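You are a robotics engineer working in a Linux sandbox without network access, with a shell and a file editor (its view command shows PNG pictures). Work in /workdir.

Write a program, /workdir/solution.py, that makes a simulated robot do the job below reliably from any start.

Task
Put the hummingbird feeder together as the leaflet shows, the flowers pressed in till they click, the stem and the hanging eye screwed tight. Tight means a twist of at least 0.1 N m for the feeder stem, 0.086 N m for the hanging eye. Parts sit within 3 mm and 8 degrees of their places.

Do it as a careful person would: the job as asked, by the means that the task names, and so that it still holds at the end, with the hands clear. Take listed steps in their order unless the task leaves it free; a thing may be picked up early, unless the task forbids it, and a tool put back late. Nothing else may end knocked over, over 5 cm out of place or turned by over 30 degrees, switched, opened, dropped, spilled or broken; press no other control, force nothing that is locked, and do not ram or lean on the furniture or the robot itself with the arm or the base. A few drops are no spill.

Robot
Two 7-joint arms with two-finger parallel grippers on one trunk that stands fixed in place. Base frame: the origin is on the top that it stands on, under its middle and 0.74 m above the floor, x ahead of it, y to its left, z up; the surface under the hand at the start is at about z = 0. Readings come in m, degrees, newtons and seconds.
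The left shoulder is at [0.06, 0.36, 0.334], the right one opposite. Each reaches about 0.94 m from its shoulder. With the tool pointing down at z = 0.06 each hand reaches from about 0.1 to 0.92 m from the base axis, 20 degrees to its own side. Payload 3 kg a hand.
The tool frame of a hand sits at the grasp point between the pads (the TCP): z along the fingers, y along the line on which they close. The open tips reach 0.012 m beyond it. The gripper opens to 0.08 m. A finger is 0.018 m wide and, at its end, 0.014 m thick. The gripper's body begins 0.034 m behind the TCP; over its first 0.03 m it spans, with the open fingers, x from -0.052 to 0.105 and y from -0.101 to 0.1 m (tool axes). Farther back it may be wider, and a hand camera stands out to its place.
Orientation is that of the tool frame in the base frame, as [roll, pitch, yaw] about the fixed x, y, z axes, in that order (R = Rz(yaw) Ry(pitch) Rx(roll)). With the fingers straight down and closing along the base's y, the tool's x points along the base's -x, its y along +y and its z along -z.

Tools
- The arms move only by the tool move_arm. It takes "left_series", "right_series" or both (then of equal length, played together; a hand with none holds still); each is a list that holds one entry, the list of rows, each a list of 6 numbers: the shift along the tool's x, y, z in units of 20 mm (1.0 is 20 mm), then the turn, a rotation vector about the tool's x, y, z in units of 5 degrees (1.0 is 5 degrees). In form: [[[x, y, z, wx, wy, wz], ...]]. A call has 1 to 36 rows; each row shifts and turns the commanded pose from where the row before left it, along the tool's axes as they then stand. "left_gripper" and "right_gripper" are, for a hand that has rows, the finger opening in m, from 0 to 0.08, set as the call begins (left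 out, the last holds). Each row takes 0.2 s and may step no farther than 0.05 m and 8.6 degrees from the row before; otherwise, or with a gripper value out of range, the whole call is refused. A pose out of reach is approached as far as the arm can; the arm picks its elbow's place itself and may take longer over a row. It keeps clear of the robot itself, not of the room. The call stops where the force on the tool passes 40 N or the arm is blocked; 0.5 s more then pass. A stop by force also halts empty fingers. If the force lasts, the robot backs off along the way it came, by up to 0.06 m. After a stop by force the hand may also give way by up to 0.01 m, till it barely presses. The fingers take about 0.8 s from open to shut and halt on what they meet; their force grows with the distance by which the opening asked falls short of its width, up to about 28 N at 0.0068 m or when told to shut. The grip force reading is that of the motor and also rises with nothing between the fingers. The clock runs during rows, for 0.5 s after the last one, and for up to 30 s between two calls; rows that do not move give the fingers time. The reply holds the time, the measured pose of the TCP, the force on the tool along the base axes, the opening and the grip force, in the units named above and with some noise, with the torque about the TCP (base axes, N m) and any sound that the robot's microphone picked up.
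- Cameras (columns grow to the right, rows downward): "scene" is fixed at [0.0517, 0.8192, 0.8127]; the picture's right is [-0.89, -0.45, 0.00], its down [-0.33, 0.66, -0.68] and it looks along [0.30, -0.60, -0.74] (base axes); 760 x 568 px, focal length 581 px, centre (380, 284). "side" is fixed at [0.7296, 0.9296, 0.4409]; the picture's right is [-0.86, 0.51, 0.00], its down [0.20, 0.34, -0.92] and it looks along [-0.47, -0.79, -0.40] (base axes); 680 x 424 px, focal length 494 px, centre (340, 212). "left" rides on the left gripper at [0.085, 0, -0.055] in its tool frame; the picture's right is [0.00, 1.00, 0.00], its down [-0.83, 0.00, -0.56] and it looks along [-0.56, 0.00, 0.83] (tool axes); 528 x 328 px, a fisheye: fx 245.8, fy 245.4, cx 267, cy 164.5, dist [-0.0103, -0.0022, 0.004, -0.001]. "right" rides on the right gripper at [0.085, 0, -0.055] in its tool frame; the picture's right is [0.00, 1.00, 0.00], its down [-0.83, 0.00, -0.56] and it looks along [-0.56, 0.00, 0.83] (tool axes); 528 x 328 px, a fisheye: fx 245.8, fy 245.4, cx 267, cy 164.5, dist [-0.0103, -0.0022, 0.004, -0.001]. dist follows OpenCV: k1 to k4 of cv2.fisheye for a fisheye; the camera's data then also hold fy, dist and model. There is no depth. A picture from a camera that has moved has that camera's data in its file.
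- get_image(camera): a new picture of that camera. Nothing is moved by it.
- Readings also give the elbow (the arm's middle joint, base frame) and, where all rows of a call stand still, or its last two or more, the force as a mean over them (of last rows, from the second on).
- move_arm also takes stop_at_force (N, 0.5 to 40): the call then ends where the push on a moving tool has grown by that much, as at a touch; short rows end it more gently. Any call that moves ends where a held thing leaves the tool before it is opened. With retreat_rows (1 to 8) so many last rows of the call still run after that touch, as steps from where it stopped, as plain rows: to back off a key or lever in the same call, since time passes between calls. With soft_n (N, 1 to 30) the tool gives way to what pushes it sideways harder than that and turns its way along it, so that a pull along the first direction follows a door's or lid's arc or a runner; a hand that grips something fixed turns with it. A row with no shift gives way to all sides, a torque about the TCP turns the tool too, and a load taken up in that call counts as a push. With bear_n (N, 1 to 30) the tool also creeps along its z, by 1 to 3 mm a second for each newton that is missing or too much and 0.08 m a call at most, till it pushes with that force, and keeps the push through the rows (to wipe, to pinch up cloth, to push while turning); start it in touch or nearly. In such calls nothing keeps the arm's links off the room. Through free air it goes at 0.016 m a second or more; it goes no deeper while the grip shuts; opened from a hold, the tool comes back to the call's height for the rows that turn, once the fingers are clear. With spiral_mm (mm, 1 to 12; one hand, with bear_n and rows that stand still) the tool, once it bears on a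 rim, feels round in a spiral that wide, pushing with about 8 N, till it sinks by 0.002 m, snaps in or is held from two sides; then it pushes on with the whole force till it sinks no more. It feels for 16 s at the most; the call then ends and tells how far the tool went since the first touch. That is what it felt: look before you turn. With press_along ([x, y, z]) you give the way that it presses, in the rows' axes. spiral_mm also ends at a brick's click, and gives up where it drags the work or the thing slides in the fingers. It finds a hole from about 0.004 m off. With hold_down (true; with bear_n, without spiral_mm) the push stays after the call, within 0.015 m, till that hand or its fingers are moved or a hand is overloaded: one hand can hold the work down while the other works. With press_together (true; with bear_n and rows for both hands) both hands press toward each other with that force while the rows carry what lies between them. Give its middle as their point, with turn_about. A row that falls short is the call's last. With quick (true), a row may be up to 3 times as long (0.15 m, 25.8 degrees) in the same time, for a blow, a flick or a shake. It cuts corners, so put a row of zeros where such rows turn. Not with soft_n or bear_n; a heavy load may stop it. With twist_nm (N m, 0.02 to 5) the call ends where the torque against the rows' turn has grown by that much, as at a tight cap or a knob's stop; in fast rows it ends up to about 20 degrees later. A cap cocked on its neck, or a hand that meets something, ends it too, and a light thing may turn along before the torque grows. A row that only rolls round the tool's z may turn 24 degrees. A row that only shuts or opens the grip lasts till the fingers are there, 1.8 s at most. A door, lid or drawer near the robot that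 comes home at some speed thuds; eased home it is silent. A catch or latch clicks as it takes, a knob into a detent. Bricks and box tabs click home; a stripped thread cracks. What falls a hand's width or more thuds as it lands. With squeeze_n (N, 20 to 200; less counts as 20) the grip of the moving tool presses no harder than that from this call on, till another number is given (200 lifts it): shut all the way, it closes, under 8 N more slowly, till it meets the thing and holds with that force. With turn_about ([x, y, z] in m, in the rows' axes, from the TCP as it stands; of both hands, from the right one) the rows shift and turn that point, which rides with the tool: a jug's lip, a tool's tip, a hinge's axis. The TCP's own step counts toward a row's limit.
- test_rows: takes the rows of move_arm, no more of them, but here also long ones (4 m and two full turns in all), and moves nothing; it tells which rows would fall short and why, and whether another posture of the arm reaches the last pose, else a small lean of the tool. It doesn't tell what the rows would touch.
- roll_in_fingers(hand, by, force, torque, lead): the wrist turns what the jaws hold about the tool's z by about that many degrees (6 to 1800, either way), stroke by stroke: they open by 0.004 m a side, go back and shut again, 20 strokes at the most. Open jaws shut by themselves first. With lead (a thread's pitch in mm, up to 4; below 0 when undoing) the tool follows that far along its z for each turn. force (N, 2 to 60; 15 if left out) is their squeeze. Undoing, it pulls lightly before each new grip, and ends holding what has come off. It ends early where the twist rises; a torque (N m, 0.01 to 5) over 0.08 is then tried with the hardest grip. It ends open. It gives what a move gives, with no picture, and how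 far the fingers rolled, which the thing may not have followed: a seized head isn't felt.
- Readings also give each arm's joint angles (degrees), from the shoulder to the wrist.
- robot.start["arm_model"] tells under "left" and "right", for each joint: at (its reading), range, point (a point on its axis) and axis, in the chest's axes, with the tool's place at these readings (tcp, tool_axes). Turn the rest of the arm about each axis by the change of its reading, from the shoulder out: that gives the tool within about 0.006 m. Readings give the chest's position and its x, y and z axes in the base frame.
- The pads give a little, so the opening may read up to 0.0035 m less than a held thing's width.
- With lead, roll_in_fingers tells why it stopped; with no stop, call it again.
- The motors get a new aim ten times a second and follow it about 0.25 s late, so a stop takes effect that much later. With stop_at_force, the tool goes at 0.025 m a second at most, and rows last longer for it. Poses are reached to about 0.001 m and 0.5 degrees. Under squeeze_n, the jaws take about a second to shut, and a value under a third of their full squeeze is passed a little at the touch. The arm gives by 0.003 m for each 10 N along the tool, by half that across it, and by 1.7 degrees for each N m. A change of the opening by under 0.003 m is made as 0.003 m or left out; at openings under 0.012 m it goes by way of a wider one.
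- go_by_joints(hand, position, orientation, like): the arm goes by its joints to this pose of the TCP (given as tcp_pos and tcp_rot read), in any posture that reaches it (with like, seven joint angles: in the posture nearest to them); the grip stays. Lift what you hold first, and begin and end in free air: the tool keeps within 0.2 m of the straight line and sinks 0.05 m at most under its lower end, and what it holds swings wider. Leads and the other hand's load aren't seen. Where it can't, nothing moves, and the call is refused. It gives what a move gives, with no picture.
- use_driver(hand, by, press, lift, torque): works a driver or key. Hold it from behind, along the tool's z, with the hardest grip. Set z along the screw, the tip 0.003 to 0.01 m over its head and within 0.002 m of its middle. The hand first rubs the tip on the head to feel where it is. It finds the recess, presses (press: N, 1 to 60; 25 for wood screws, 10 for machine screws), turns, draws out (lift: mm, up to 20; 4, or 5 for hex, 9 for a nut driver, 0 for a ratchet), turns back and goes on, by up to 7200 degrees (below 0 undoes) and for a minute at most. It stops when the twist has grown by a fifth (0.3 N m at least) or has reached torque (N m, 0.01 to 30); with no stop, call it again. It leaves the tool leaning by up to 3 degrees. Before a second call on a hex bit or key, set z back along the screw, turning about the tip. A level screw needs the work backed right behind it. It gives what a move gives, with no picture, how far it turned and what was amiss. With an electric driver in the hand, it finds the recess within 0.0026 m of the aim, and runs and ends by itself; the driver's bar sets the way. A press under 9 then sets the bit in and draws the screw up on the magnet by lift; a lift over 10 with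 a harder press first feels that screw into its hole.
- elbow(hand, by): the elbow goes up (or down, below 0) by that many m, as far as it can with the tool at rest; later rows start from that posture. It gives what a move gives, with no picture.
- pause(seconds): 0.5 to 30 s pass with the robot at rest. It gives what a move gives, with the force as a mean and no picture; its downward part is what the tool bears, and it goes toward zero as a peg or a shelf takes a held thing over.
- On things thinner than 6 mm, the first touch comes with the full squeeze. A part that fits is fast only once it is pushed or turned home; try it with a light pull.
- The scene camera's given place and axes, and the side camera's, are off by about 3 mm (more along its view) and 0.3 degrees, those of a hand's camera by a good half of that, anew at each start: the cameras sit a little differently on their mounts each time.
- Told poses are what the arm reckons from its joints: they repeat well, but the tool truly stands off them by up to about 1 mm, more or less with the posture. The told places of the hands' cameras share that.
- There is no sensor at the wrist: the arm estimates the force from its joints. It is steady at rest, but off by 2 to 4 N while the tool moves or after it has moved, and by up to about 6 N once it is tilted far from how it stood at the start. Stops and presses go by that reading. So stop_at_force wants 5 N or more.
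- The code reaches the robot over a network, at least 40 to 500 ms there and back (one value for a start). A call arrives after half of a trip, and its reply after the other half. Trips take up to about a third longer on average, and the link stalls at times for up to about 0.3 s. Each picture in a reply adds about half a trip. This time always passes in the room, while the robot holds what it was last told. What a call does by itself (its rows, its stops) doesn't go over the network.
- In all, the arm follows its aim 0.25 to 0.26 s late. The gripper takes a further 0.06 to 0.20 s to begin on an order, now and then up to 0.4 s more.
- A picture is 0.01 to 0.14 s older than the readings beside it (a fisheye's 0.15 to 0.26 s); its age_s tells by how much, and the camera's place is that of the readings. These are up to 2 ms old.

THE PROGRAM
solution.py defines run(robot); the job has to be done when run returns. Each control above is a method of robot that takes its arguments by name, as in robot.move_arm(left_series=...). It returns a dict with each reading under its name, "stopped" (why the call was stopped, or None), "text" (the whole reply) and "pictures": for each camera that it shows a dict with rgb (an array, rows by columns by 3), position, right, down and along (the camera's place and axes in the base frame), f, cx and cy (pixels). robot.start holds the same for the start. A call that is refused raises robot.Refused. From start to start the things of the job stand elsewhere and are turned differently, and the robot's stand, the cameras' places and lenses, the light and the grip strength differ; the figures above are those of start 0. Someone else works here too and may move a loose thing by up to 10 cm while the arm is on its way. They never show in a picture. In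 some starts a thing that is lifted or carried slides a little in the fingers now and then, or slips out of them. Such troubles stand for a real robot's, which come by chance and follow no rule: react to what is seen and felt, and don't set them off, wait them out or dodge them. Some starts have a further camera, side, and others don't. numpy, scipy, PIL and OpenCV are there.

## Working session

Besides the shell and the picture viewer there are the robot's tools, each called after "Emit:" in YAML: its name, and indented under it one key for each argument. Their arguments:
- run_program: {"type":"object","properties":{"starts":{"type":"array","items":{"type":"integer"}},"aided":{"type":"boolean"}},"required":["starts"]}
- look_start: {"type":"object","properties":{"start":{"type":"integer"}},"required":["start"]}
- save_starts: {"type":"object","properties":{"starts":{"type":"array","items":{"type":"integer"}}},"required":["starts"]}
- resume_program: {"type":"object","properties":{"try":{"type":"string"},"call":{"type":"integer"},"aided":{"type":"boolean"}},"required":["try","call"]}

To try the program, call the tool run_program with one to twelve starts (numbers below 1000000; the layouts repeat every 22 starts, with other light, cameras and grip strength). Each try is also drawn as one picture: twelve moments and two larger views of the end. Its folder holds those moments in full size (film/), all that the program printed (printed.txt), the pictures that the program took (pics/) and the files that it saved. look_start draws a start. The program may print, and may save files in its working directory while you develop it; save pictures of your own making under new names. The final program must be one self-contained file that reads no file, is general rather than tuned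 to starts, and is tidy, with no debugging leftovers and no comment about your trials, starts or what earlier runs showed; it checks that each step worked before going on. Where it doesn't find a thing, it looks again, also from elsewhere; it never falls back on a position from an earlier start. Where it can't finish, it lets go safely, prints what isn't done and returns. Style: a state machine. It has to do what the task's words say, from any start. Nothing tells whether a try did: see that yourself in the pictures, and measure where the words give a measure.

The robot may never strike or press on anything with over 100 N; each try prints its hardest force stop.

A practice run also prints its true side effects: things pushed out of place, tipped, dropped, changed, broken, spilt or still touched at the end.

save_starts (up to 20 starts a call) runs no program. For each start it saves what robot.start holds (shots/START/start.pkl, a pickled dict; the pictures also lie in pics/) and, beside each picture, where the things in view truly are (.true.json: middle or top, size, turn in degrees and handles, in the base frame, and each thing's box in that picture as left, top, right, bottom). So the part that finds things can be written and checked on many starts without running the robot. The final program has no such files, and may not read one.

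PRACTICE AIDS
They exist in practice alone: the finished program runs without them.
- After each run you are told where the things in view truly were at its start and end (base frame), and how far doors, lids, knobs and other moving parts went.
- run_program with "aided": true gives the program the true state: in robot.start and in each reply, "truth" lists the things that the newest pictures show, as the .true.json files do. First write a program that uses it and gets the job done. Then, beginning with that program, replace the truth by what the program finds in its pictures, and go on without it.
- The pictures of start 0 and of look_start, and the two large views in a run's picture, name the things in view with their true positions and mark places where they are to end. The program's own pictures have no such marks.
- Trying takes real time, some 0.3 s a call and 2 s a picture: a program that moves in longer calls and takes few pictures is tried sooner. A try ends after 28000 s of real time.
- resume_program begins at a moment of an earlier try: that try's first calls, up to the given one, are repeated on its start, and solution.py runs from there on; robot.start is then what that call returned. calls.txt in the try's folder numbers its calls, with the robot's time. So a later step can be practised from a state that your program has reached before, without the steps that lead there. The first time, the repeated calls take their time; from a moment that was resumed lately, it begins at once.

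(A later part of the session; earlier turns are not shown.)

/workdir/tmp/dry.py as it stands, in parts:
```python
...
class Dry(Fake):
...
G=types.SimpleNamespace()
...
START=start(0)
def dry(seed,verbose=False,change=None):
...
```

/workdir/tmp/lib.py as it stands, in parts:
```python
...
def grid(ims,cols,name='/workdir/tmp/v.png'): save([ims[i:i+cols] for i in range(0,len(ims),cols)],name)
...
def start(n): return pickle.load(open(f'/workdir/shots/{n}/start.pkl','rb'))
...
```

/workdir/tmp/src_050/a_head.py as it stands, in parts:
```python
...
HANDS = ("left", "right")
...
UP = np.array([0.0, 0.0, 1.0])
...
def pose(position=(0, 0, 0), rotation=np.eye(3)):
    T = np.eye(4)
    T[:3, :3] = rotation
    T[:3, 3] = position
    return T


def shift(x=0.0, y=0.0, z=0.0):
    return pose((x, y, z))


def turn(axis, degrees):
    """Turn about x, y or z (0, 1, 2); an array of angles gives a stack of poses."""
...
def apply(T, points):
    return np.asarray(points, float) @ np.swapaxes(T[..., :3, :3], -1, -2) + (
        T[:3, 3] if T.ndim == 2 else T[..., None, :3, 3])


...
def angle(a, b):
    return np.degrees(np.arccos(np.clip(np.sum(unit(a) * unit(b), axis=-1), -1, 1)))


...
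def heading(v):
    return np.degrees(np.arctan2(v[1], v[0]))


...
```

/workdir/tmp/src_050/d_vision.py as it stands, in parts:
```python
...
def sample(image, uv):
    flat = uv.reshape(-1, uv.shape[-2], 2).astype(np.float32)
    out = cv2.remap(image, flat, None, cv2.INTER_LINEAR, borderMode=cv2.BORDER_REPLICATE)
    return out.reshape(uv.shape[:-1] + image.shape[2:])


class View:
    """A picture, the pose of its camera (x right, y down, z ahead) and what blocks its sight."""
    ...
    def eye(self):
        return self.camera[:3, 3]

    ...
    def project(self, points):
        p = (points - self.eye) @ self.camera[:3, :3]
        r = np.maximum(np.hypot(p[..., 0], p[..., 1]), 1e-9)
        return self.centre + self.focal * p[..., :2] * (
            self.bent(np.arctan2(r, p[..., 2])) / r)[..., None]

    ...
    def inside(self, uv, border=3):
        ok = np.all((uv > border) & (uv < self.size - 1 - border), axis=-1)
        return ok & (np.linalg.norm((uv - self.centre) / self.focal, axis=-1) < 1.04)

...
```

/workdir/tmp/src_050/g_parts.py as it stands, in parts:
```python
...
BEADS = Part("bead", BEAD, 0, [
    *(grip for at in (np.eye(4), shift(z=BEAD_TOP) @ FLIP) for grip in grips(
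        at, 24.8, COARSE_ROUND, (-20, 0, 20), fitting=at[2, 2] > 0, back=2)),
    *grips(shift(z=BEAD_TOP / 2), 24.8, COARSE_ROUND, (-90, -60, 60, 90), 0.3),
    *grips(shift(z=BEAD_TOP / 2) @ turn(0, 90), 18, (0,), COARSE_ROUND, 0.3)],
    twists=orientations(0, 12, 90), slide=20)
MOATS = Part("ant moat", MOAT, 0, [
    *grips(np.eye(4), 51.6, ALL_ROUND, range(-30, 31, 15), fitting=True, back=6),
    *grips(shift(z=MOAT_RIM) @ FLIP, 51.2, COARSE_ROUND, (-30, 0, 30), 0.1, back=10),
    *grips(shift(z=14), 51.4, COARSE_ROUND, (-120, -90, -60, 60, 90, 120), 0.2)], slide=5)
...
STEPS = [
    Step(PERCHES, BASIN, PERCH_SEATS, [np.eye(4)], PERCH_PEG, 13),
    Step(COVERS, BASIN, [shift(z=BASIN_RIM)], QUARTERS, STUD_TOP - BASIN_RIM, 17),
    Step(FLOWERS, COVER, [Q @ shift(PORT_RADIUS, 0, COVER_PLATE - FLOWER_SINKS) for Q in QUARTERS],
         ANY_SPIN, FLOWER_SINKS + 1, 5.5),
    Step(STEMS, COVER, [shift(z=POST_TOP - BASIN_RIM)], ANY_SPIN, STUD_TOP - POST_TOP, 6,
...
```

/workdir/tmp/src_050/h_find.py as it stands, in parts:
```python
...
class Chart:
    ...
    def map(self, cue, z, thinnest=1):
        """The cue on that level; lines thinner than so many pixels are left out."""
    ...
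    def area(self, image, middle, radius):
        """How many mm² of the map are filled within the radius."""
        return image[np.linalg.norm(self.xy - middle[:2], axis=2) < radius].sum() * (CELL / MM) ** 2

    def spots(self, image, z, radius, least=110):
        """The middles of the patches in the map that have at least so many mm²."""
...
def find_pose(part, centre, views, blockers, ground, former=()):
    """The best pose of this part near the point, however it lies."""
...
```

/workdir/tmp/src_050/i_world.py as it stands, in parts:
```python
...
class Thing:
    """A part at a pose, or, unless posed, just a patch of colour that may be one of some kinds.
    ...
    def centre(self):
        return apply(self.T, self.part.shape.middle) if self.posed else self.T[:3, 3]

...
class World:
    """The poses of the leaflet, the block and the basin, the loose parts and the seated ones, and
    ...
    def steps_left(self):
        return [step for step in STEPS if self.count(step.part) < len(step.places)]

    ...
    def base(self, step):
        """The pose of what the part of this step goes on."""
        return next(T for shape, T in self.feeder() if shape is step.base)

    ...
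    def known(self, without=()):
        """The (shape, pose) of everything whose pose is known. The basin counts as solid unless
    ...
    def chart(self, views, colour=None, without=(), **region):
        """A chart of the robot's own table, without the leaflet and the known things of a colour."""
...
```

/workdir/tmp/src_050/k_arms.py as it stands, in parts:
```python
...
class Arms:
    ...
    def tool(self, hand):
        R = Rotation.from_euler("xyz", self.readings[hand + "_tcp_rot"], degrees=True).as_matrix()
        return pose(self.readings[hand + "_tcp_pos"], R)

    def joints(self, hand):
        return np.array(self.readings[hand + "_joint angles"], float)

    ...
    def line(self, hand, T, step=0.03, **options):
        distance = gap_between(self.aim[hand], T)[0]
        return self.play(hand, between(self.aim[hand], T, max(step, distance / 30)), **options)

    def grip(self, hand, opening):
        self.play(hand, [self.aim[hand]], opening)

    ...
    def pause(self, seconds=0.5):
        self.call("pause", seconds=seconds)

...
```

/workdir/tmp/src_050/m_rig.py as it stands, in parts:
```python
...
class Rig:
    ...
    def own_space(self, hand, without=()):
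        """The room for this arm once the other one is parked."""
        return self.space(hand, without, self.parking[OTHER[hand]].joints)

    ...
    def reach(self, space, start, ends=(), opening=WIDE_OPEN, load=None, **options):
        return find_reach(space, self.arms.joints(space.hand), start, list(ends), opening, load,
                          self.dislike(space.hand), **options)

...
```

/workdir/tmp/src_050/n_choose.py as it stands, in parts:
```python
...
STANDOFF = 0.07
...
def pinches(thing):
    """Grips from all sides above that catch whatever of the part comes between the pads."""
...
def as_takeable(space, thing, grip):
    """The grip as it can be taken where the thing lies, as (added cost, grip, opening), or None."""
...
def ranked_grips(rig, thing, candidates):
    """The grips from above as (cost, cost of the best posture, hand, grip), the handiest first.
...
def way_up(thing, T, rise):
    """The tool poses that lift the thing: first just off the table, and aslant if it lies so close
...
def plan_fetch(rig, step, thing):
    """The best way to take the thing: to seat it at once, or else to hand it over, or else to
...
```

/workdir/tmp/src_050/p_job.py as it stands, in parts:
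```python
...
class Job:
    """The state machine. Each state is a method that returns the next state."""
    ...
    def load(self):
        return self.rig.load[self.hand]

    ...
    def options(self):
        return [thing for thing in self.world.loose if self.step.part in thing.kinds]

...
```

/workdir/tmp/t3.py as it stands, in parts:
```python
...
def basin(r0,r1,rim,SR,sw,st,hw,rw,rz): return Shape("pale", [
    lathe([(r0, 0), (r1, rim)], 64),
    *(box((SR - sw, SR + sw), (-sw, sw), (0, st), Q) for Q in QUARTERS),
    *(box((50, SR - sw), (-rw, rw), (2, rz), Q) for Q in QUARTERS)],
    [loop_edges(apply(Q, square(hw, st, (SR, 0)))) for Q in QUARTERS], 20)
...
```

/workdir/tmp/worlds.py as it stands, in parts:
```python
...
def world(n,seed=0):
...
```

View /workdir/tmp/v.png

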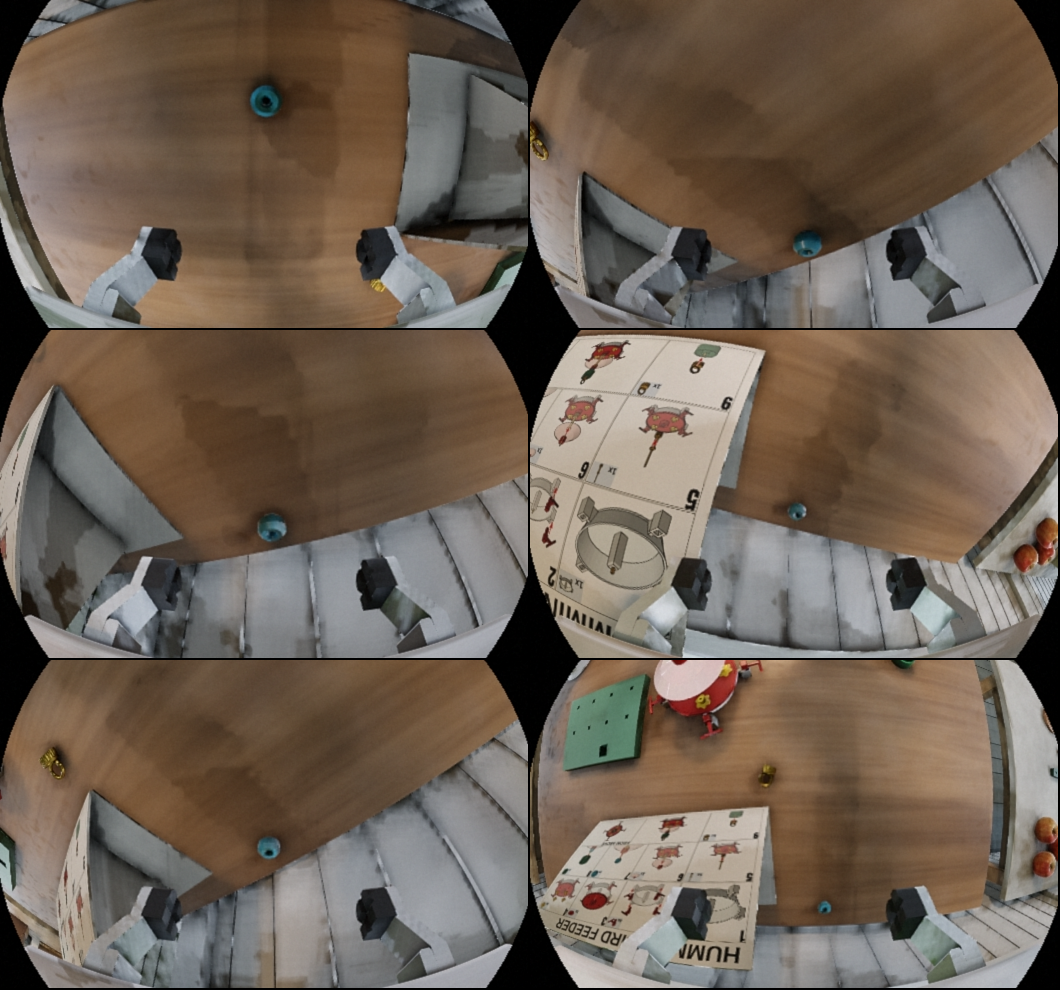

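```bash
cd /workdir; export OMP_NUM_THREADS=1 OPENBLAS_NUM_THREADS=1; sed -n 1,100p src/d_vision.py; cat > tmp/t101.py <<'E'
exec(open('/workdir/tmp/lib.py').read())
d='/workdir/runs/051_start446/pics/'
def pic(n,h='left',d=d):
    j=json.load(open(d+f'{n:03d}_{h}.json')); p=dict(j,rgb=np.array(Image.open(d+f'{n:03d}_{h}.png').convert('RGB')))
    T=pose(j['position'],np.array([j['right'],j['down'],j['along']]).T); return View(p,T)
if __name__=='__main__':
  V=[pic(n) for n in (837,881,841,891,816,806)]
  # plane sweep of the wall
  Y,Z=np.meshgrid(np.arange(0.35,0.7,0.002),np.arange(0.3,-0.3,-0.002))
  for x in np.arange(0.76,1.0,0.01):
    P=np.dstack([np.full_like(Y,x),Y,Z]); G=[];M=[]
    for v in V:
        uv=v.project(P); g=v.rgb.mean(axis=2).astype(np.float32); g=cv2.GaussianBlur(g,(0,0),1)-cv2.GaussianBlur(g,(0,0),5)
        r=P-v.eye; xt=v.eye[0]+r[...,0]*(0-v.eye[2])/r[...,2]
        ok=v.inside(uv)&((r[...,2]>0)|(xt>0.79))&(uv[...,1]<300)&((np.abs(uv[...,0]-267)<70)|(uv[...,1]<215))
        G.append(sample(g,uv)); M.append(ok)
    sc=[]
    for a in range(len(V)):
        for b in range(a):
            m=M[a]&M[b]
            if m.sum()>1500: sc.append(np.corrcoef(G[a][m],G[b][m])[0,1])
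    print(round(x,3),np.round(np.mean(sc),3),len(sc))
E
python tmp/t101.py
```

```text
# --------------------------------------------------------------------------------------------
# Pictures, colour cues and the fit of a shape to its contours
# --------------------------------------------------------------------------------------------

def ramp(value, low, high):
    return np.clip((value - low) / (high - low), 0, 1)


def sample(image, uv):
    flat = uv.reshape(-1, uv.shape[-2], 2).astype(np.float32)
    out = cv2.remap(image, flat, None, cv2.INTER_LINEAR, borderMode=cv2.BORDER_REPLICATE)
    return out.reshape(uv.shape[:-1] + image.shape[2:])


class View:
    """A picture, the pose of its camera (x right, y down, z ahead) and what blocks its sight."""

    def __init__(self, picture, camera, blockers=(), balls=np.zeros((0, 4))):
        self.rgb = np.asarray(picture["rgb"], np.float32)
        self.size = np.array(self.rgb.shape[1::-1])
        self.camera = camera
        self.focal = np.array([picture["f"], picture.get("fy", picture["f"])])
        self.centre = np.array([picture["cx"], picture["cy"]])
        self.dist = np.asarray(picture["dist"])
        self.blockers, self.balls = list(blockers), balls
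        self.cues = {}

    @property
    def eye(self):
        return self.camera[:3, 3]

    def bent(self, theta):
        t2, k = np.minimum(theta, 1.6) ** 2, self.dist
        return theta * (1 + t2 * (k[0] + t2 * (k[1] + t2 * (k[2] + t2 * k[3]))))

    def project(self, points):
        p = (points - self.eye) @ self.camera[:3, :3]
        r = np.maximum(np.hypot(p[..., 0], p[..., 1]), 1e-9)
        return self.centre + self.focal * p[..., :2] * (
            self.bent(np.arctan2(r, p[..., 2])) / r)[..., None]

    def rays(self, uv):
        p = (np.asarray(uv, float) - self.centre) / self.focal
        r = np.maximum(np.linalg.norm(p, axis=-1, keepdims=True), 1e-9)
        table = np.linspace(0, 1.5, 600)
        theta = np.interp(r, self.bent(table), table)
        return np.concatenate([p / r * np.sin(theta), np.cos(theta)], -1) @ self.camera[:3, :3].T

    def on_level(self, uv, z):
        rays = self.rays(uv)
        return self.eye + rays * ((z - self.eye[2]) / np.minimum(rays[..., 2:], -1e-3))

    def inside(self, uv, border=3):
        ok = np.all((uv > border) & (uv < self.size - 1 - border), axis=-1)
        return ok & (np.linalg.norm((uv - self.centre) / self.focal, axis=-1) < 1.04)

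    def unblocked(self, points, blockers=()):
        """Which of the points the robot and these (shape, pose) pairs leave in sight."""
        blockers = self.blockers + list(blockers)
        bounds = [(*apply(T, shape.middle), shape.radius) for shape, T in blockers]
        balls = np.concatenate([np.reshape(bounds, (-1, 4)), self.balls])
        rays, centres = points - self.eye, balls[:, :3] - self.eye
        lengths, dots = np.sum(rays ** 2, axis=1), centres @ rays.T
        t = np.clip(dots / lengths, 0, 1)
        clearances = np.sum(centres ** 2, axis=1) - balls[:, 3] ** 2
        met = clearances[:, None] < t * (2 * dots - t * lengths)
        free = ~met[len(blockers):].any(axis=0)
        for (shape, T), near in zip(blockers, met):
            near = near & free
            if near.any():
                free[near] = shape.entry(apply(inv(T), self.eye), rays[near] @ T[:3, :3]) > 1
        return free

    def seen(self, points, blockers=()):
        seen = self.inside(self.project(points))
        seen[seen] = self.unblocked(points[seen], blockers)
        return seen

    def open_to_table(self, blockers=()):
        """A picture that is 1 where the sight down to the table is free, else 0."""
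        grid = np.stack(np.meshgrid(*(np.arange(1, n, 3.0) for n in self.size)), axis=-1)
        free = self.seen(self.on_level(grid.reshape(-1, 2), MM), blockers).reshape(grid.shape[:2])
        free = cv2.erode(free.astype(np.float32), np.ones((3, 3)))
        return cv2.resize(free, tuple(self.size), interpolation=cv2.INTER_NEAREST)

    def shifted(self, by):
        view = copy.copy(self)
        view.camera = moved(self.camera, by)
        return view

    def cue(self, name):
        """How much each pixel looks like this colour, from 0 to 1."""
        if not self.cues:
            self.cues.update(colour_cues(self.rgb))
        return self.cues[name]


def colour_cues(rgb):
0.76 0.006 8
0.77 -0.012 9
0.78 0.01 11
0.79 0.088 11
0.8 0.197 12
0.81 0.174 12
0.82 0.269 12
0.83 0.352 12
0.84 0.236 12
0.85 0.131 12
0.86 0.048 12
0.87 0.021 11
0.88 0.025 11
0.89 0.045 10
0.9 0.068 10
0.91 0.085 10
0.92 0.081 10
0.93 0.081 10
0.94 0.078 10
0.95 0.085 10
0.96 0.091 9
0.97 0.064 9
0.98 0.038 9
0.99 0.002 9
```

```bash
cd /workdir; export OMP_NUM_THREADS=1 OPENBLAS_NUM_THREADS=1; sed -n 100,152p src/d_vision.py; sed -n 215,308p src/h_find.py; cat > tmp/t102.py <<'E'
__name__='x'
exec(open('/workdir/tmp/t101.py').read())
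for ns in ((837,841),(878,881),(919,922),(958,961),(998,)):
    V=[pic(n) for n in ns]
    w=World(); w.ends=(-0.55,0.75); w.basin=pose([0.294,0.139,0]); w.leaflet=pose([0.657,0.072,0])@turn(2,-87)@turn(2,90)@shift(-0.0965)
    t=Thing((BEADS,MOATS),pose([0.746,0.382,0.012]),False); w.loose=[t]
    ch=w.chart(V[:1],'green',[t],low=t.centre[:2]-0.17,high=t.centre[:2]+0.17); im=ch.map('green',0.012,3)
    print(ns,'area',ch.area(im,t.centre,0.024),[s.round(3) for s in ch.spots(im,0.012,0.034)])
    for part in t.kinds:
        f=find_pose(part,t.centre,V,w.known([t]),0.0,[]); print(part.name,f.support,f.purities,f.score,apply(f.T,part.shape.middle),angle(f.T[:3,2],UP))
for ns in ((813,816,820,823),(848,851),(888,891,896,899),(929,932,935,939),(968,971,974,977)):
    V=[pic(n) for n in ns]
    ch=w.chart(V,'green',[t]); im=ch.map('green',0.012,3)
    print(ns,'area',ch.area(im,np.array([0.746,0.382]),0.024),[s.round(3) for s in ch.spots(im,0.012,0.034) if s[0]>0.6])
E
python tmp/t102.py
```

```text
def colour_cues(rgb):
    """The colour cast is taken from the wooden top, whose shades lie along warm = amber.
    Colours fade in glare, so less of them counts there."""
    r, g, b = np.moveaxis(np.log(cv2.GaussianBlur(rgb, (0, 0), 0.7) + 10), 2, 0)
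    warm, amber = r - g, g - b
    wood = (warm > 0.15) & (warm < 0.6) & (amber > 0.1) & (amber < 0.6) & (g > 3.9)
    cast = np.median((warm - amber)[wood]) if wood.mean() > 0.05 else 0.0
    lean = warm - amber - cast
    level = np.percentile(warm[wood] + amber[wood], 70) / 2 if wood.mean() > 0.05 else 0.32
    white = max(np.percentile(g, 99.9), 5.47)
    glare = ramp(g, white - 0.25, white - 0.02)
    yellow = (-lean - cast * glare) / (1 - 0.72 * glare)
    not_green = ramp(warm + 0.07 * glare, -0.07, 0.07)
    cues = {
        "red": ramp(lean / (1 - 0.4 * ramp(r, white - 0.18, white)), 0.2, 0.6) * ramp(warm, 0.2, 0.4),
        "yellow": ramp(yellow, 0.2, 0.5) * not_green,
        "brass": np.maximum(ramp(yellow, 0.15, 0.4), ramp(amber - level, 0.12, 0.32)) * not_green,
        "green": ramp(np.clip(level + cast / 2, 0.2, 0.36) - warm, 0.32, 0.55),
        "pale": ramp(level - (np.abs(warm) + np.abs(amber)) / 2, 0.2 * level, 0.6 * level)
        * ramp(g, 3.8, 4.3),
        "wood": ramp(-np.abs(lean), -0.25, -0.15) * ramp(warm + amber, 0.7 * level, 1.2 * level),
        "dark": -1.4 * np.maximum(np.maximum(r, g), b)}
    return {name: image.astype(np.float32) for name, image in cues.items()}


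def measure_edges(view, cue, points, outward, reach):
    """Looks across each contour point for the step where the cue ends. Gives the step's offset
    (pixels, outward), its weight (0 where there is none) and the pixels to a metre."""
    uv = view.project(points)
    normal = view.project(points + 1e-4 * outward) - uv
    scale = np.linalg.norm(normal, axis=1)
    normal /= scale[:, None]
    steps = np.arange(-reach - 2.5, reach + 2.6, 0.5)
    profile = sample(view.cue(cue), uv[:, None] + steps[:, None] * normal[:, None])
    kernel = np.array([1, 1, 1, 1, 0.6, 0, -0.6, -1, -1, -1, -1]) / 4.6
    drop = ndimage.correlate1d(profile, kernel, axis=1)[:, 5:-5]
    steps = steps[5:-5]
    best = np.argmax(np.minimum(drop, 0.9) * np.exp(-0.35 * (steps / reach) ** 2) + 0.05 * drop, 1)
    weight = ramp(drop[np.arange(len(best)), best], 0.15, 0.45)
    offset = steps[best]
    if reach <= 3:
        fine = np.arange(-2.5, 2.6, 0.25)
        for _ in range(2):
            colour = sample(view.rgb, uv[:, None] + (offset[:, None] + fine)[..., None]
                            * normal[:, None])
            change = np.linalg.norm(colour - colour[:, -3:].mean(axis=1, keepdims=True), axis=2)
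            change = np.maximum.accumulate(change[:, ::-1], axis=1)
            contrast = np.maximum(change[:, -2], 1e-3)
            share = np.minimum(change / contrast[:, None], 1)
            offset = offset + np.clip(share.sum(axis=1) * 0.25 - 2.625, -1, 1)
        weight = weight * ramp(contrast, 8, 30)
    return offset, weight, scale / 1e-4

        self.distance = np.linalg.norm(centre - view.eye)
        grid = np.mgrid[-half:half, -half:half].reshape(2, -1).T + 0.5
        self.points = centre + grid * cell @ self.axes[:, :2].T
        uv = view.project(self.points)
        self.colour = sample(view.cue(wanted.cue), uv[None])[0]
        alike = [(shape, T) for shape, T in blockers if shape.colour == wanted.colour]
        telling = view.seen(view.eye + 2 * (self.points - view.eye) * 0.6, alike)
        against = np.where(view.seen(self.points, blockers), 1.0, 0.15)
        self.evidence = np.where(telling, self.colour - (1 - self.colour) * against, -0.1)

    def rate(self, shape, T):
        """The evidence within the visible outline in mm², and that outline's area."""
        eye = apply(inv(T), self.view.eye)
        rays = apply(inv(T), self.points) - eye
        depth = np.min([solid.entry(eye, rays) for solid in shape.solids], axis=0)
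        met = np.flatnonzero(np.isfinite(depth))
        hits = apply(T, eye + rays[met] * depth[met, None] * 0.995)
        met = met[self.view.seen(hits, self.blockers)]
        return np.array([self.evidence[met].sum(), len(met)]) * (self.cell / MM) ** 2


def hole_contrast(shape, T, views, blockers=(), most=1):
    """From -1 where the holes that should show are missing to 1 where they are plainly dark."""
    contrasts = []
    for view in views:
        for cue, points, outward in shape.contours(apply(inv(T), view.eye))[1:]:
            points, outward = apply(T, points), outward @ T[:3, :3].T
            seen = view.seen(points, blockers)
            if seen.sum() > 4:
                inner, outer = (sample(view.cue(cue), view.project(
                    points[seen] + side * 1.5 * MM * outward[seen])[None]) for side in (-1, 1))
                contrasts.append(np.clip(np.mean(inner - outer) / 0.2 - 1, -1, most))
    return np.mean(contrasts) if contrasts else 0.0


def rough_poses(part, centre, views, blockers, ground, count):
    """The poses whose outlines match the colour near this point best, as different as can be."""
    half, play = 16, 7
    number = np.arange(len(part.turns))
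    total, rows, aims = np.zeros(len(number)), [], []
    for view in views:
        patch = Patch(view, centre, part.shape, part.cell, half + play, blockers)
        p = part.dots @ (np.swapaxes(part.turns, 1, 2) @ patch.axes.astype(np.float32))
        cells = p[..., :2] / (part.cell * (1 + p[..., 2:] / patch.distance)) * 0.95 + half
        cells = np.clip(cells.astype(int), 0, 2 * half - 1)
        outline = np.zeros((len(number), 4 * half * half), np.float32)
        outline[number[:, None], cells[..., 0] * 2 * half + cells[..., 1]] = 1
        windows = np.lib.stride_tricks.sliding_window_view(
            patch.evidence.reshape(2 * (half + play), -1).astype(np.float32), (2 * half,) * 2)
        scores = outline @ windows.reshape(-1, 4 * half * half).T
        total += scores.max(axis=1)
        rows += list(patch.axes.T[:2])
        aims += list((np.array(np.divmod(scores.argmax(axis=1), 2 * play + 1)) - play) * part.cell)
    lowest = (part.turns[:, 2] @ (part.shape.corners - part.shape.middle).T).min(axis=1)
    rows, aims = np.array(rows + [0.25 * UP]), np.array(aims + [0.25 * (ground - lowest - centre[2])])
    offsets = np.linalg.lstsq(rows, aims, rcond=None)[0]
    total -= 2 * np.minimum(np.sum((rows @ offsets - aims) ** 2, axis=0) / part.cell ** 2, 9)
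    found = []
    for _ in range(count):
        best = np.argmax(total)
        if np.isinf(total[best]):
            break
        R = part.turns[best].astype(float)
        found.append(pose(centre + offsets[:, best] - R @ part.shape.middle,
                          Rotation.from_matrix(R).as_matrix()))
        alike = angle(part.turns[:, :, 2], R[:, 2]) < 25
        if part.period > 90:
            alike &= np.abs(wrap(angle(part.turns[:, :, 0], R[:, 0]), part.period)) < 25
        total[alike] = -np.inf
    return found


def appraise(fit, part, views, blockers):
    """Gives the fit its score, by which it compares with others, and its share of true colour."""
    centre = apply(fit.T, part.shape.middle)
    rates = np.array([Patch(view, centre, part.shape, part.cell / 2, 32, blockers).rate(
        part.shape, fit.T) for view in views])
    fit.purities = rates[:, 0] / np.maximum(rates[:, 1], 1)
    fit.score = (rates[:, 0].mean() * (0.5 + 0.5 * fit.support)
                 + 30 * hole_contrast(part.shape, fit.T, views, blockers))
    return fit


def find_pose(part, centre, views, blockers, ground, former=()):
    """The best pose of this part near the point, however it lies."""
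    guesses = rough_poses(part, centre, views, blockers, ground, 5)
    if len(part.twists):
        T = refine([Fit(part.shape, guesses[0])], views, blockers).T
        about = pose(part.shape.middle)
        guesses = sorted((T @ about @ twist @ inv(about) for twist in part.twists),
                         key=lambda T: -hole_contrast(part.shape, T, views, blockers, 9))[:2]
    fits = [refine([Fit(part.shape, T, (8, 8, 8, 20, 20, 20))], views, blockers, (5, 5, 3, 3, 2, 2))
            for T in [*guesses, *former]]
    return max((appraise(fit, part, views, blockers) for fit in fits), key=lambda fit: fit.score)
(837, 841) area 474.662 [array([0.74, 0.38, 0.01])]
bead 0.8380952380952381 [0.75 0.48] 306.9083009201104 [0.74 0.38 0.01] 161.3854664567537
ant moat 0.22985781990521326 [-0.2  -0.39] -278.80242719790107 [ 0.78  0.38 -0.02] 50.283702144795605
(878, 881) area 488.78552 [array([0.74, 0.39, 0.01])]
bead 0.9521531100478469 [0.82 0.81] 417.45328445390015 [0.74 0.38 0.01] 5.284554570790878
ant moat 0.14025974025974025 [-0.33 -0.47] -408.8814686296487 [0.76 0.37 0.01] 127.32208470941877
(919, 922) area 461.9475 [array([0.74, 0.39, 0.01])]
bead 0.9523809523809523 [0.77 0.82] 406.4632559142909 [0.75 0.38 0.01] 5.759125501293592
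ant moat 0.15529411764705883 [-0.46 -0.48] -455.1569214802592 [0.74 0.38 0.01] 42.5082262453301
(958, 961) area 503.83316 [array([0.74, 0.38, 0.01])]
bead 0.9715639810426541 [0.84 0.84] 432.3251663030762 [0.75 0.38 0.01] 5.540725241855776
ant moat 0.17676767676767677 [-0.44 -0.48] -466.4447048007251 [0.75 0.37 0.02] 95.24114909058068
(998,) area 525.4498 [array([0.74, 0.38, 0.01])]
bead 0.883495145631068 [0.83] 411.67296904156115 [0.74 0.39 0.01] 160.26662054841339
ant moat 0.12435233160621761 [-0.6] -650.3274959447066 [0.73 0.41 0.03] 154.10362424922687
(813, 816, 820, 823) area 462.80194 [array([0.74, 0.38, 0.01])]
(848, 851) area 456.98694 [array([0.74, 0.38, 0.01]), array([0.68, 0.55, 0.01])]
(888, 891, 896, 899) area 495.5686 [array([0.74, 0.38, 0.01]), array([ 0.81, -0.27,  0.01]), array([0.83, 0.57, 0.01])]
(929, 932, 935, 939) area 421.917 [array([0.75, 0.38, 0.01]), array([ 0.69, -0.24,  0.01]), array([0.7 , 0.6 , 0.01])]
(968, 971, 974, 977) area 429.1377 [array([0.74, 0.38, 0.01])]
```

```bash
cd /workdir; export OMP_NUM_THREADS=1 OPENBLAS_NUM_THREADS=1; sed -n 1,155p src/g_parts.py; cat tmp/dry_a.txt | tail -n +44 | cut -c1-220; pgrep -af dry.py
```

```text
# --------------------------------------------------------------------------------------------
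# The parts of the kit and the ways to hold them
# --------------------------------------------------------------------------------------------

class Grip:
    """The tool's pose in the frame of the part, the width between the pads, and a rating. With a
    fitting grip the part can be seated; it still holds if the tool stays back by spare."""

    def __init__(self, T, width, cost, fitting, spare):
        self.T, self.width, self.cost, self.fitting, self.spare = T, width, cost, fitting, spare

    def backed(self, by):
        return Grip(self.T @ shift(z=-by), self.width, self.cost + 80 * by, self.fitting, 0.0)


def grips(at, width, spins, leans, cost=0.0, fitting=False, back=None, spare=4, skew=np.eye(4)):
    """Grips that come down the z axis of the frame at (mm) and close along its y, spun about
    that z and leaning about that y. With back, the finger tips stay that far above its origin."""
    found = []
    for spin, lean in product(spins, leans):
        T = turn(1, lean) @ DOWN @ shift(z=-3 * MM * abs(np.sin(np.radians(lean))))
        if back is not None:
            T[2, 3] = (back + max(-12 * T[2, 2], -4) + 9 * abs(T[2, 0])) * MM
        T = pose(at[:3, 3] * MM, at[:3, :3]) @ turn(2, spin) @ T @ skew
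        found.append(Grip(T, width * MM, cost + 0.25 * (min(abs(lean), 60) / 45) ** 2, fitting,
                          spare * MM))
    return found


def orientations(period, step, most_tilt):
    """Turns that cover all the ways in which a part with this symmetry about z can lie."""
    count = int(41253 / step ** 2)
    tilts = np.degrees(np.arccos(np.linspace(1, -1, count)))
    leanings = (turn(2, np.arange(count) * 137.508) @ turn(1, tilts)
                @ turn(2, np.arange(count) * -137.508))[tilts <= most_tilt]
    rolls = turn(2, np.arange(0, max(period, 1), step))
    return (leanings[:, None] @ rolls).reshape(-1, 4, 4)


class Part:
    """A kind of part. Its outline is the same after a turn of period degrees about its z (0: any
    turn); twists are the turns that only its holes tell apart."""

    def __init__(self, name, shape, period, holds, step=15, most_tilt=180, twists=(), slide=0.0):
        self.name, self.shape, self.period, self.grips = name, shape, period, holds
        self.turns = orientations(period, step, most_tilt)[:, :3, :3].astype(np.float32)
        self.twists = twists
        self.slide = slide * MM
        self.cell = max(np.linalg.norm(s.corners - shape.middle, axis=1).max()
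                        for s in shape.solids) / 14
        self.dots = (thinned(np.concatenate([s.surface(self.cell) for s in shape.solids]),
                             0.8 * self.cell) - shape.middle).astype(np.float32)


ALL_ROUND, BOTH_WAYS, SIDES = range(0, 360, 15), (0, 180), (0, 90, 180, 270)
COARSE_ROUND = range(0, 360, 30)
FLIP = turn(0, 180)
BAR = shift(PERCH_BAR_X, 0, PERCH_BAR_Z)

BASINS = Part("feeder basin", BASIN, 90, grips(
    shift(z=BASIN_RIM), 16, SIDES, range(-30, 31, 15), fitting=True, back=4), 30, 0)

PERCHES = Part("perch", PERCH, 360, [
    *grips(shift(z=PERCH_PEG), 12.2, BOTH_WAYS, range(-48, 49, 8), 0, True, 1.5, 8),
    *grips(shift(z=PERCH_PEG) @ FLIP, 8.3, SIDES, range(-90, 91, 15), 0.1, back=3.5),
    *grips(shift(z=26), 12.2, BOTH_WAYS, (-180, -150, -120, -90, -70, 70, 90, 120, 150), 0.4),
    *(grip for side in (-90, 90) for grip in grips(
        BAR @ turn(0, side), 5.8, range(0, 360, 45), range(-75, 76, 25), 0.3, back=6, spare=7)),
    *grips(BAR, 44, BOTH_WAYS, range(-180, 180, 20), 1.2, spare=9)])

FLOWERS = Part("feeding flower", FLOWER, 60, [
    *grips(shift(z=FLOWER_DISC), 13.4, ALL_ROUND, range(-50, 51, 10), fitting=True, back=0.8),
    *grips(shift(z=FLOWER_PEG) @ FLIP, 8, COARSE_ROUND, range(-90, 91, 15), 0.1, back=1),
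    *grips(shift(z=FLOWER_DISC), 13.4, COARSE_ROUND, (-90, -70, 70, 90), 0.5, back=0.8)])

COVERS = Part("feeder cover", COVER, 0, grips(
    shift(z=COVER_PLATE), 34, ALL_ROUND, range(-40, 41, 10), fitting=True, back=2), 7, 45,
    turn(2, np.arange(0, 90, 3)))

STEMS = Part("feeder stem", STEM, 0, [
    *grips(shift(z=STEM_TOP - 24), 5.8, ALL_ROUND, (0,), fitting=True),
    *grips(shift(z=STEM_COLLAR - 30), 11.6, ALL_ROUND, (-120, -105, -90, 90, 105, 120))], 5)

GUARDS = Part("rain guard", GUARD, 0, [
    *grips(shift(z=GUARD_DOME), 29.8, ALL_ROUND, (-48, 48), fitting=True, back=2),
    *grips(shift(z=GUARD_DOME), 29.8, ALL_ROUND, (-24, 0, 24), 1.0, True, 2)],
    most_tilt=45, slide=38)

BEADS = Part("bead", BEAD, 0, [
    *(grip for at in (np.eye(4), shift(z=BEAD_TOP) @ FLIP) for grip in grips(
        at, 24.8, COARSE_ROUND, (-20, 0, 20), fitting=at[2, 2] > 0, back=2)),
    *grips(shift(z=BEAD_TOP / 2), 24.8, COARSE_ROUND, (-90, -60, 60, 90), 0.3),
    *grips(shift(z=BEAD_TOP / 2) @ turn(0, 90), 18, (0,), COARSE_ROUND, 0.3)],
    twists=orientations(0, 12, 90), slide=20)

MOATS = Part("ant moat", MOAT, 0, [
    *grips(np.eye(4), 51.6, ALL_ROUND, range(-30, 31, 15), fitting=True, back=6),
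    *grips(shift(z=MOAT_RIM) @ FLIP, 51.2, COARSE_ROUND, (-30, 0, 30), 0.1, back=10),
    *grips(shift(z=14), 51.4, COARSE_ROUND, (-120, -90, -60, 60, 90, 120), 0.2)], slide=5)

EYES = Part("hanging eye", EYE, 180, [
    *grips(shift(z=EYE_NUT), 4.2, BOTH_WAYS, (0,), fitting=True, back=2.5),
    *grips(shift(z=EYE_NUT) @ FLIP, 24, COARSE_ROUND, range(-120, 121, 15), back=0.5),
    *grips(shift(z=EYE_RING_Z + 3), 4.2, BOTH_WAYS, (-90, -60, -30, 30, 60, 90), 0.5)])


class Thread:
    """How many turns a part takes, the grips to run it down with, and those to tighten it with.
    The pads slip at about the squeeze times half the width that they hold, and that has to be
    well over the twist that counts as tight: 0.3 N m at the stem's collar and at the eye's nut."""

    def __init__(self, turns, running, firm):
        self.degrees, self.running, self.firm = 360.0 * turns, running, firm


PITCH = 0.9 * MM
LIGHT_SQUEEZE, THREAD_SQUEEZE, FULL_SQUEEZE = 20, 28, 200
EYE_NUT_GRIPS = grips(shift(z=EYE_NUT - 1.5), 24, COARSE_ROUND, (0,), spare=0)
EYE_THREAD = Thread(6, EYE_NUT_GRIPS, EYE_NUT_GRIPS)
STEM_THREAD = Thread(4, grips(shift(z=STEM_TOP - 22), 5.8, COARSE_ROUND, (0,), spare=0),
                     grips(shift(z=STEM_COLLAR - 1.6), 21.4, ALL_ROUND, (50, 60), spare=0))


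class Step:
    """A step of the leaflet: the part goes to each of the places, given in the frame of the base.
    It may be spun by these turns. Depth above its seat it first could touch, and entered above
    it, it can no longer fall off (all in mm)."""

    def __init__(self, part, base, places, spins, depth, entered, thread=None):
        self.part, self.base, self.spins, self.thread = part, base, spins, thread
        self.places = [pose(T[:3, 3] * MM, T[:3, :3]) for T in places]
        self.depth, self.entered = depth * MM, entered * MM


ANY_SPIN = list(turn(2, np.arange(0, 360, 20)))
FLOWER_SINKS = 8.0
GUARD_SEAT = 46.0
BEAD_SEAT = GUARD_SEAT + GUARD_TOP
MOAT_SEAT = BEAD_SEAT + BEAD_TOP
EYE_SEAT = 142.7

STEPS = [
    Step(PERCHES, BASIN, PERCH_SEATS, [np.eye(4)], PERCH_PEG, 13),
    Step(COVERS, BASIN, [shift(z=BASIN_RIM)], QUARTERS, STUD_TOP - BASIN_RIM, 17),
    Step(FLOWERS, COVER, [Q @ shift(PORT_RADIUS, 0, COVER_PLATE - FLOWER_SINKS) for Q in QUARTERS],
         ANY_SPIN, FLOWER_SINKS + 1, 5.5),
    Step(STEMS, COVER, [shift(z=POST_TOP - BASIN_RIM)], ANY_SPIN, STUD_TOP - POST_TOP, 6,
         STEM_THREAD),
    Step(GUARDS, STEM, [shift(z=GUARD_SEAT)], ANY_SPIN, STEM_TOP - GUARD_SEAT, 67),
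    Step(BEADS, STEM, [shift(z=BEAD_SEAT)], ANY_SPIN, STEM_TOP - BEAD_SEAT, 48),
    Step(MOATS, STEM, [shift(z=MOAT_SEAT)], ANY_SPIN, STEM_TOP - MOAT_SEAT, 31),
    Step(EYES, MOAT, [shift(z=EYE_SEAT - MOAT_SEAT)], ANY_SPIN, STEM_TOP - EYE_SEAT, 6.9,
         EYE_THREAD)]
48 L2 dy+0.01 OK cpu 44 {'put_down': 1} {}
```

```bash
cd /workdir; export OMP_NUM_THREADS=1 OPENBLAS_NUM_THREADS=1; cat > tmp/t103.py <<'E'
import sys; sys.argv=sys.argv[:1]
exec(open('/workdir/tmp/dry.py').read())
def prepared(w,upto):
    """a job whose feeder is built up to this part"""
    robot=DEV['robot']=Dry(START); robot.start=START; G.verbose=False; G.notes=[]; G.count={}; G.rs=np.random.default_rng(0); G.ends=w.ends
    j=G.job=Job(robot); j.world=j.rig.world=w
    for st in STEPS:
        if st.part is upto: break
        for pl in st.places:
            t=next((t for t in w.loose if t.part is st.part),None)
            if t: w.loose.remove(t)
            w.seated.append(Thing((st.part,),w.base(st)@pl))
    for h in HANDS: robot.q[h]=j.rig.parking[h].joints.copy()
    j.arms.pause(); j.arms.aim={h:j.arms.tool(h) for h in HANDS}; j.surveys=1; j.facing=heading(w.basin[:,0]); j.steps_at_review=w.steps_left()
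    return j
E
cat > tmp/t104.py <<'E'
exec(open('/workdir/tmp/t103.py').read())
w=world(6); w.leaflet=pose([0.657,0.072,0])@turn(2,3)@shift(-0.0965)
j=prepared(w,BEADS); t=j.options()[0]; t.T=pose([0.746,0.382,0]); print(w.wall,w.leaflet[:3,3])
for extra in (0,0.01,0.02,0.03):
    World.wall=property(lambda s:s.leaflet[0,3]+0.193+0.01+extra)
    p=plan_fetch(j.rig,j.step,t); print(extra,p and (p.hand,p.cost,p.onward.__name__,(t.T@p.grip.T)[:3,2]))
    sp=j.rig.own_space('left',[t]); c=ranked_grips(j.rig,t,t.part.grips+pinches(t)); ok=[(g,as_takeable(sp,t,g)) for _,_,h,g in c if h=='left']; ok=[(g,r) for g,r in ok if r]
    print(len(c),len(ok),[ (t.T@g.T)[:3,2].round(1).tolist() for g,r in ok[:6]])
    for g,r in ok[:6]:
        T=t.T@r[1].T; print(j.rig.reach(sp,T@shift(z=-STANDOFF),[T,*way_up(t,T,0.07)]) is not None, j.rig.reach(sp,T@shift(z=-STANDOFF),[T,*way_up(t,T,0.07)],r[2]) is not None,end='; ')
E
python tmp/t104.py
```

```text
0.7636322498961836 [0.56 0.07 0.  ]
0 None
123 0 []
0.01 None
123 0 []
0.02 None
123 0 []
0.03 None
123 0 []
```

```bash
cd /workdir; export OMP_NUM_THREADS=1 OPENBLAS_NUM_THREADS=1; pkill -f dry.py; python - <<'E'
exec(open('/workdir/tmp/lib.py').read())
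ims=[]
for n in (6,14,2,8):
    p=start(n)['pictures']['scene']; im=p['rgb'].copy(); R=np.array([p['right'],p['down'],p['along']]); c=np.array(p['position'])
    def pr(P): q=R@(np.array(P)-c); return (int(p['cx']+p['f']*q[0]/q[2]),int(p['cy']+p['f']*q[1]/q[2]))
    for x,z,col in ((0.77,0,(255,0,0)),(0.83,-0.74,(0,0,255)),(0.83,0.1,(255,255,0)),(0.80,0.15,(0,255,255)),(0.80,0.2,(255,0,255))):
        cv2.line(im,pr((x,-0.5,z)),pr((x,0.9,z)),col,1)
    ims.append(im[:,:640]); print(n,c)
grid(ims,2)
E
```

```text
6 [0.16 1.26 1.08]
14 [0.22 0.69 0.76]
2 [0.4  0.7  0.89]
8 [0.36 0.78 0.71]
```

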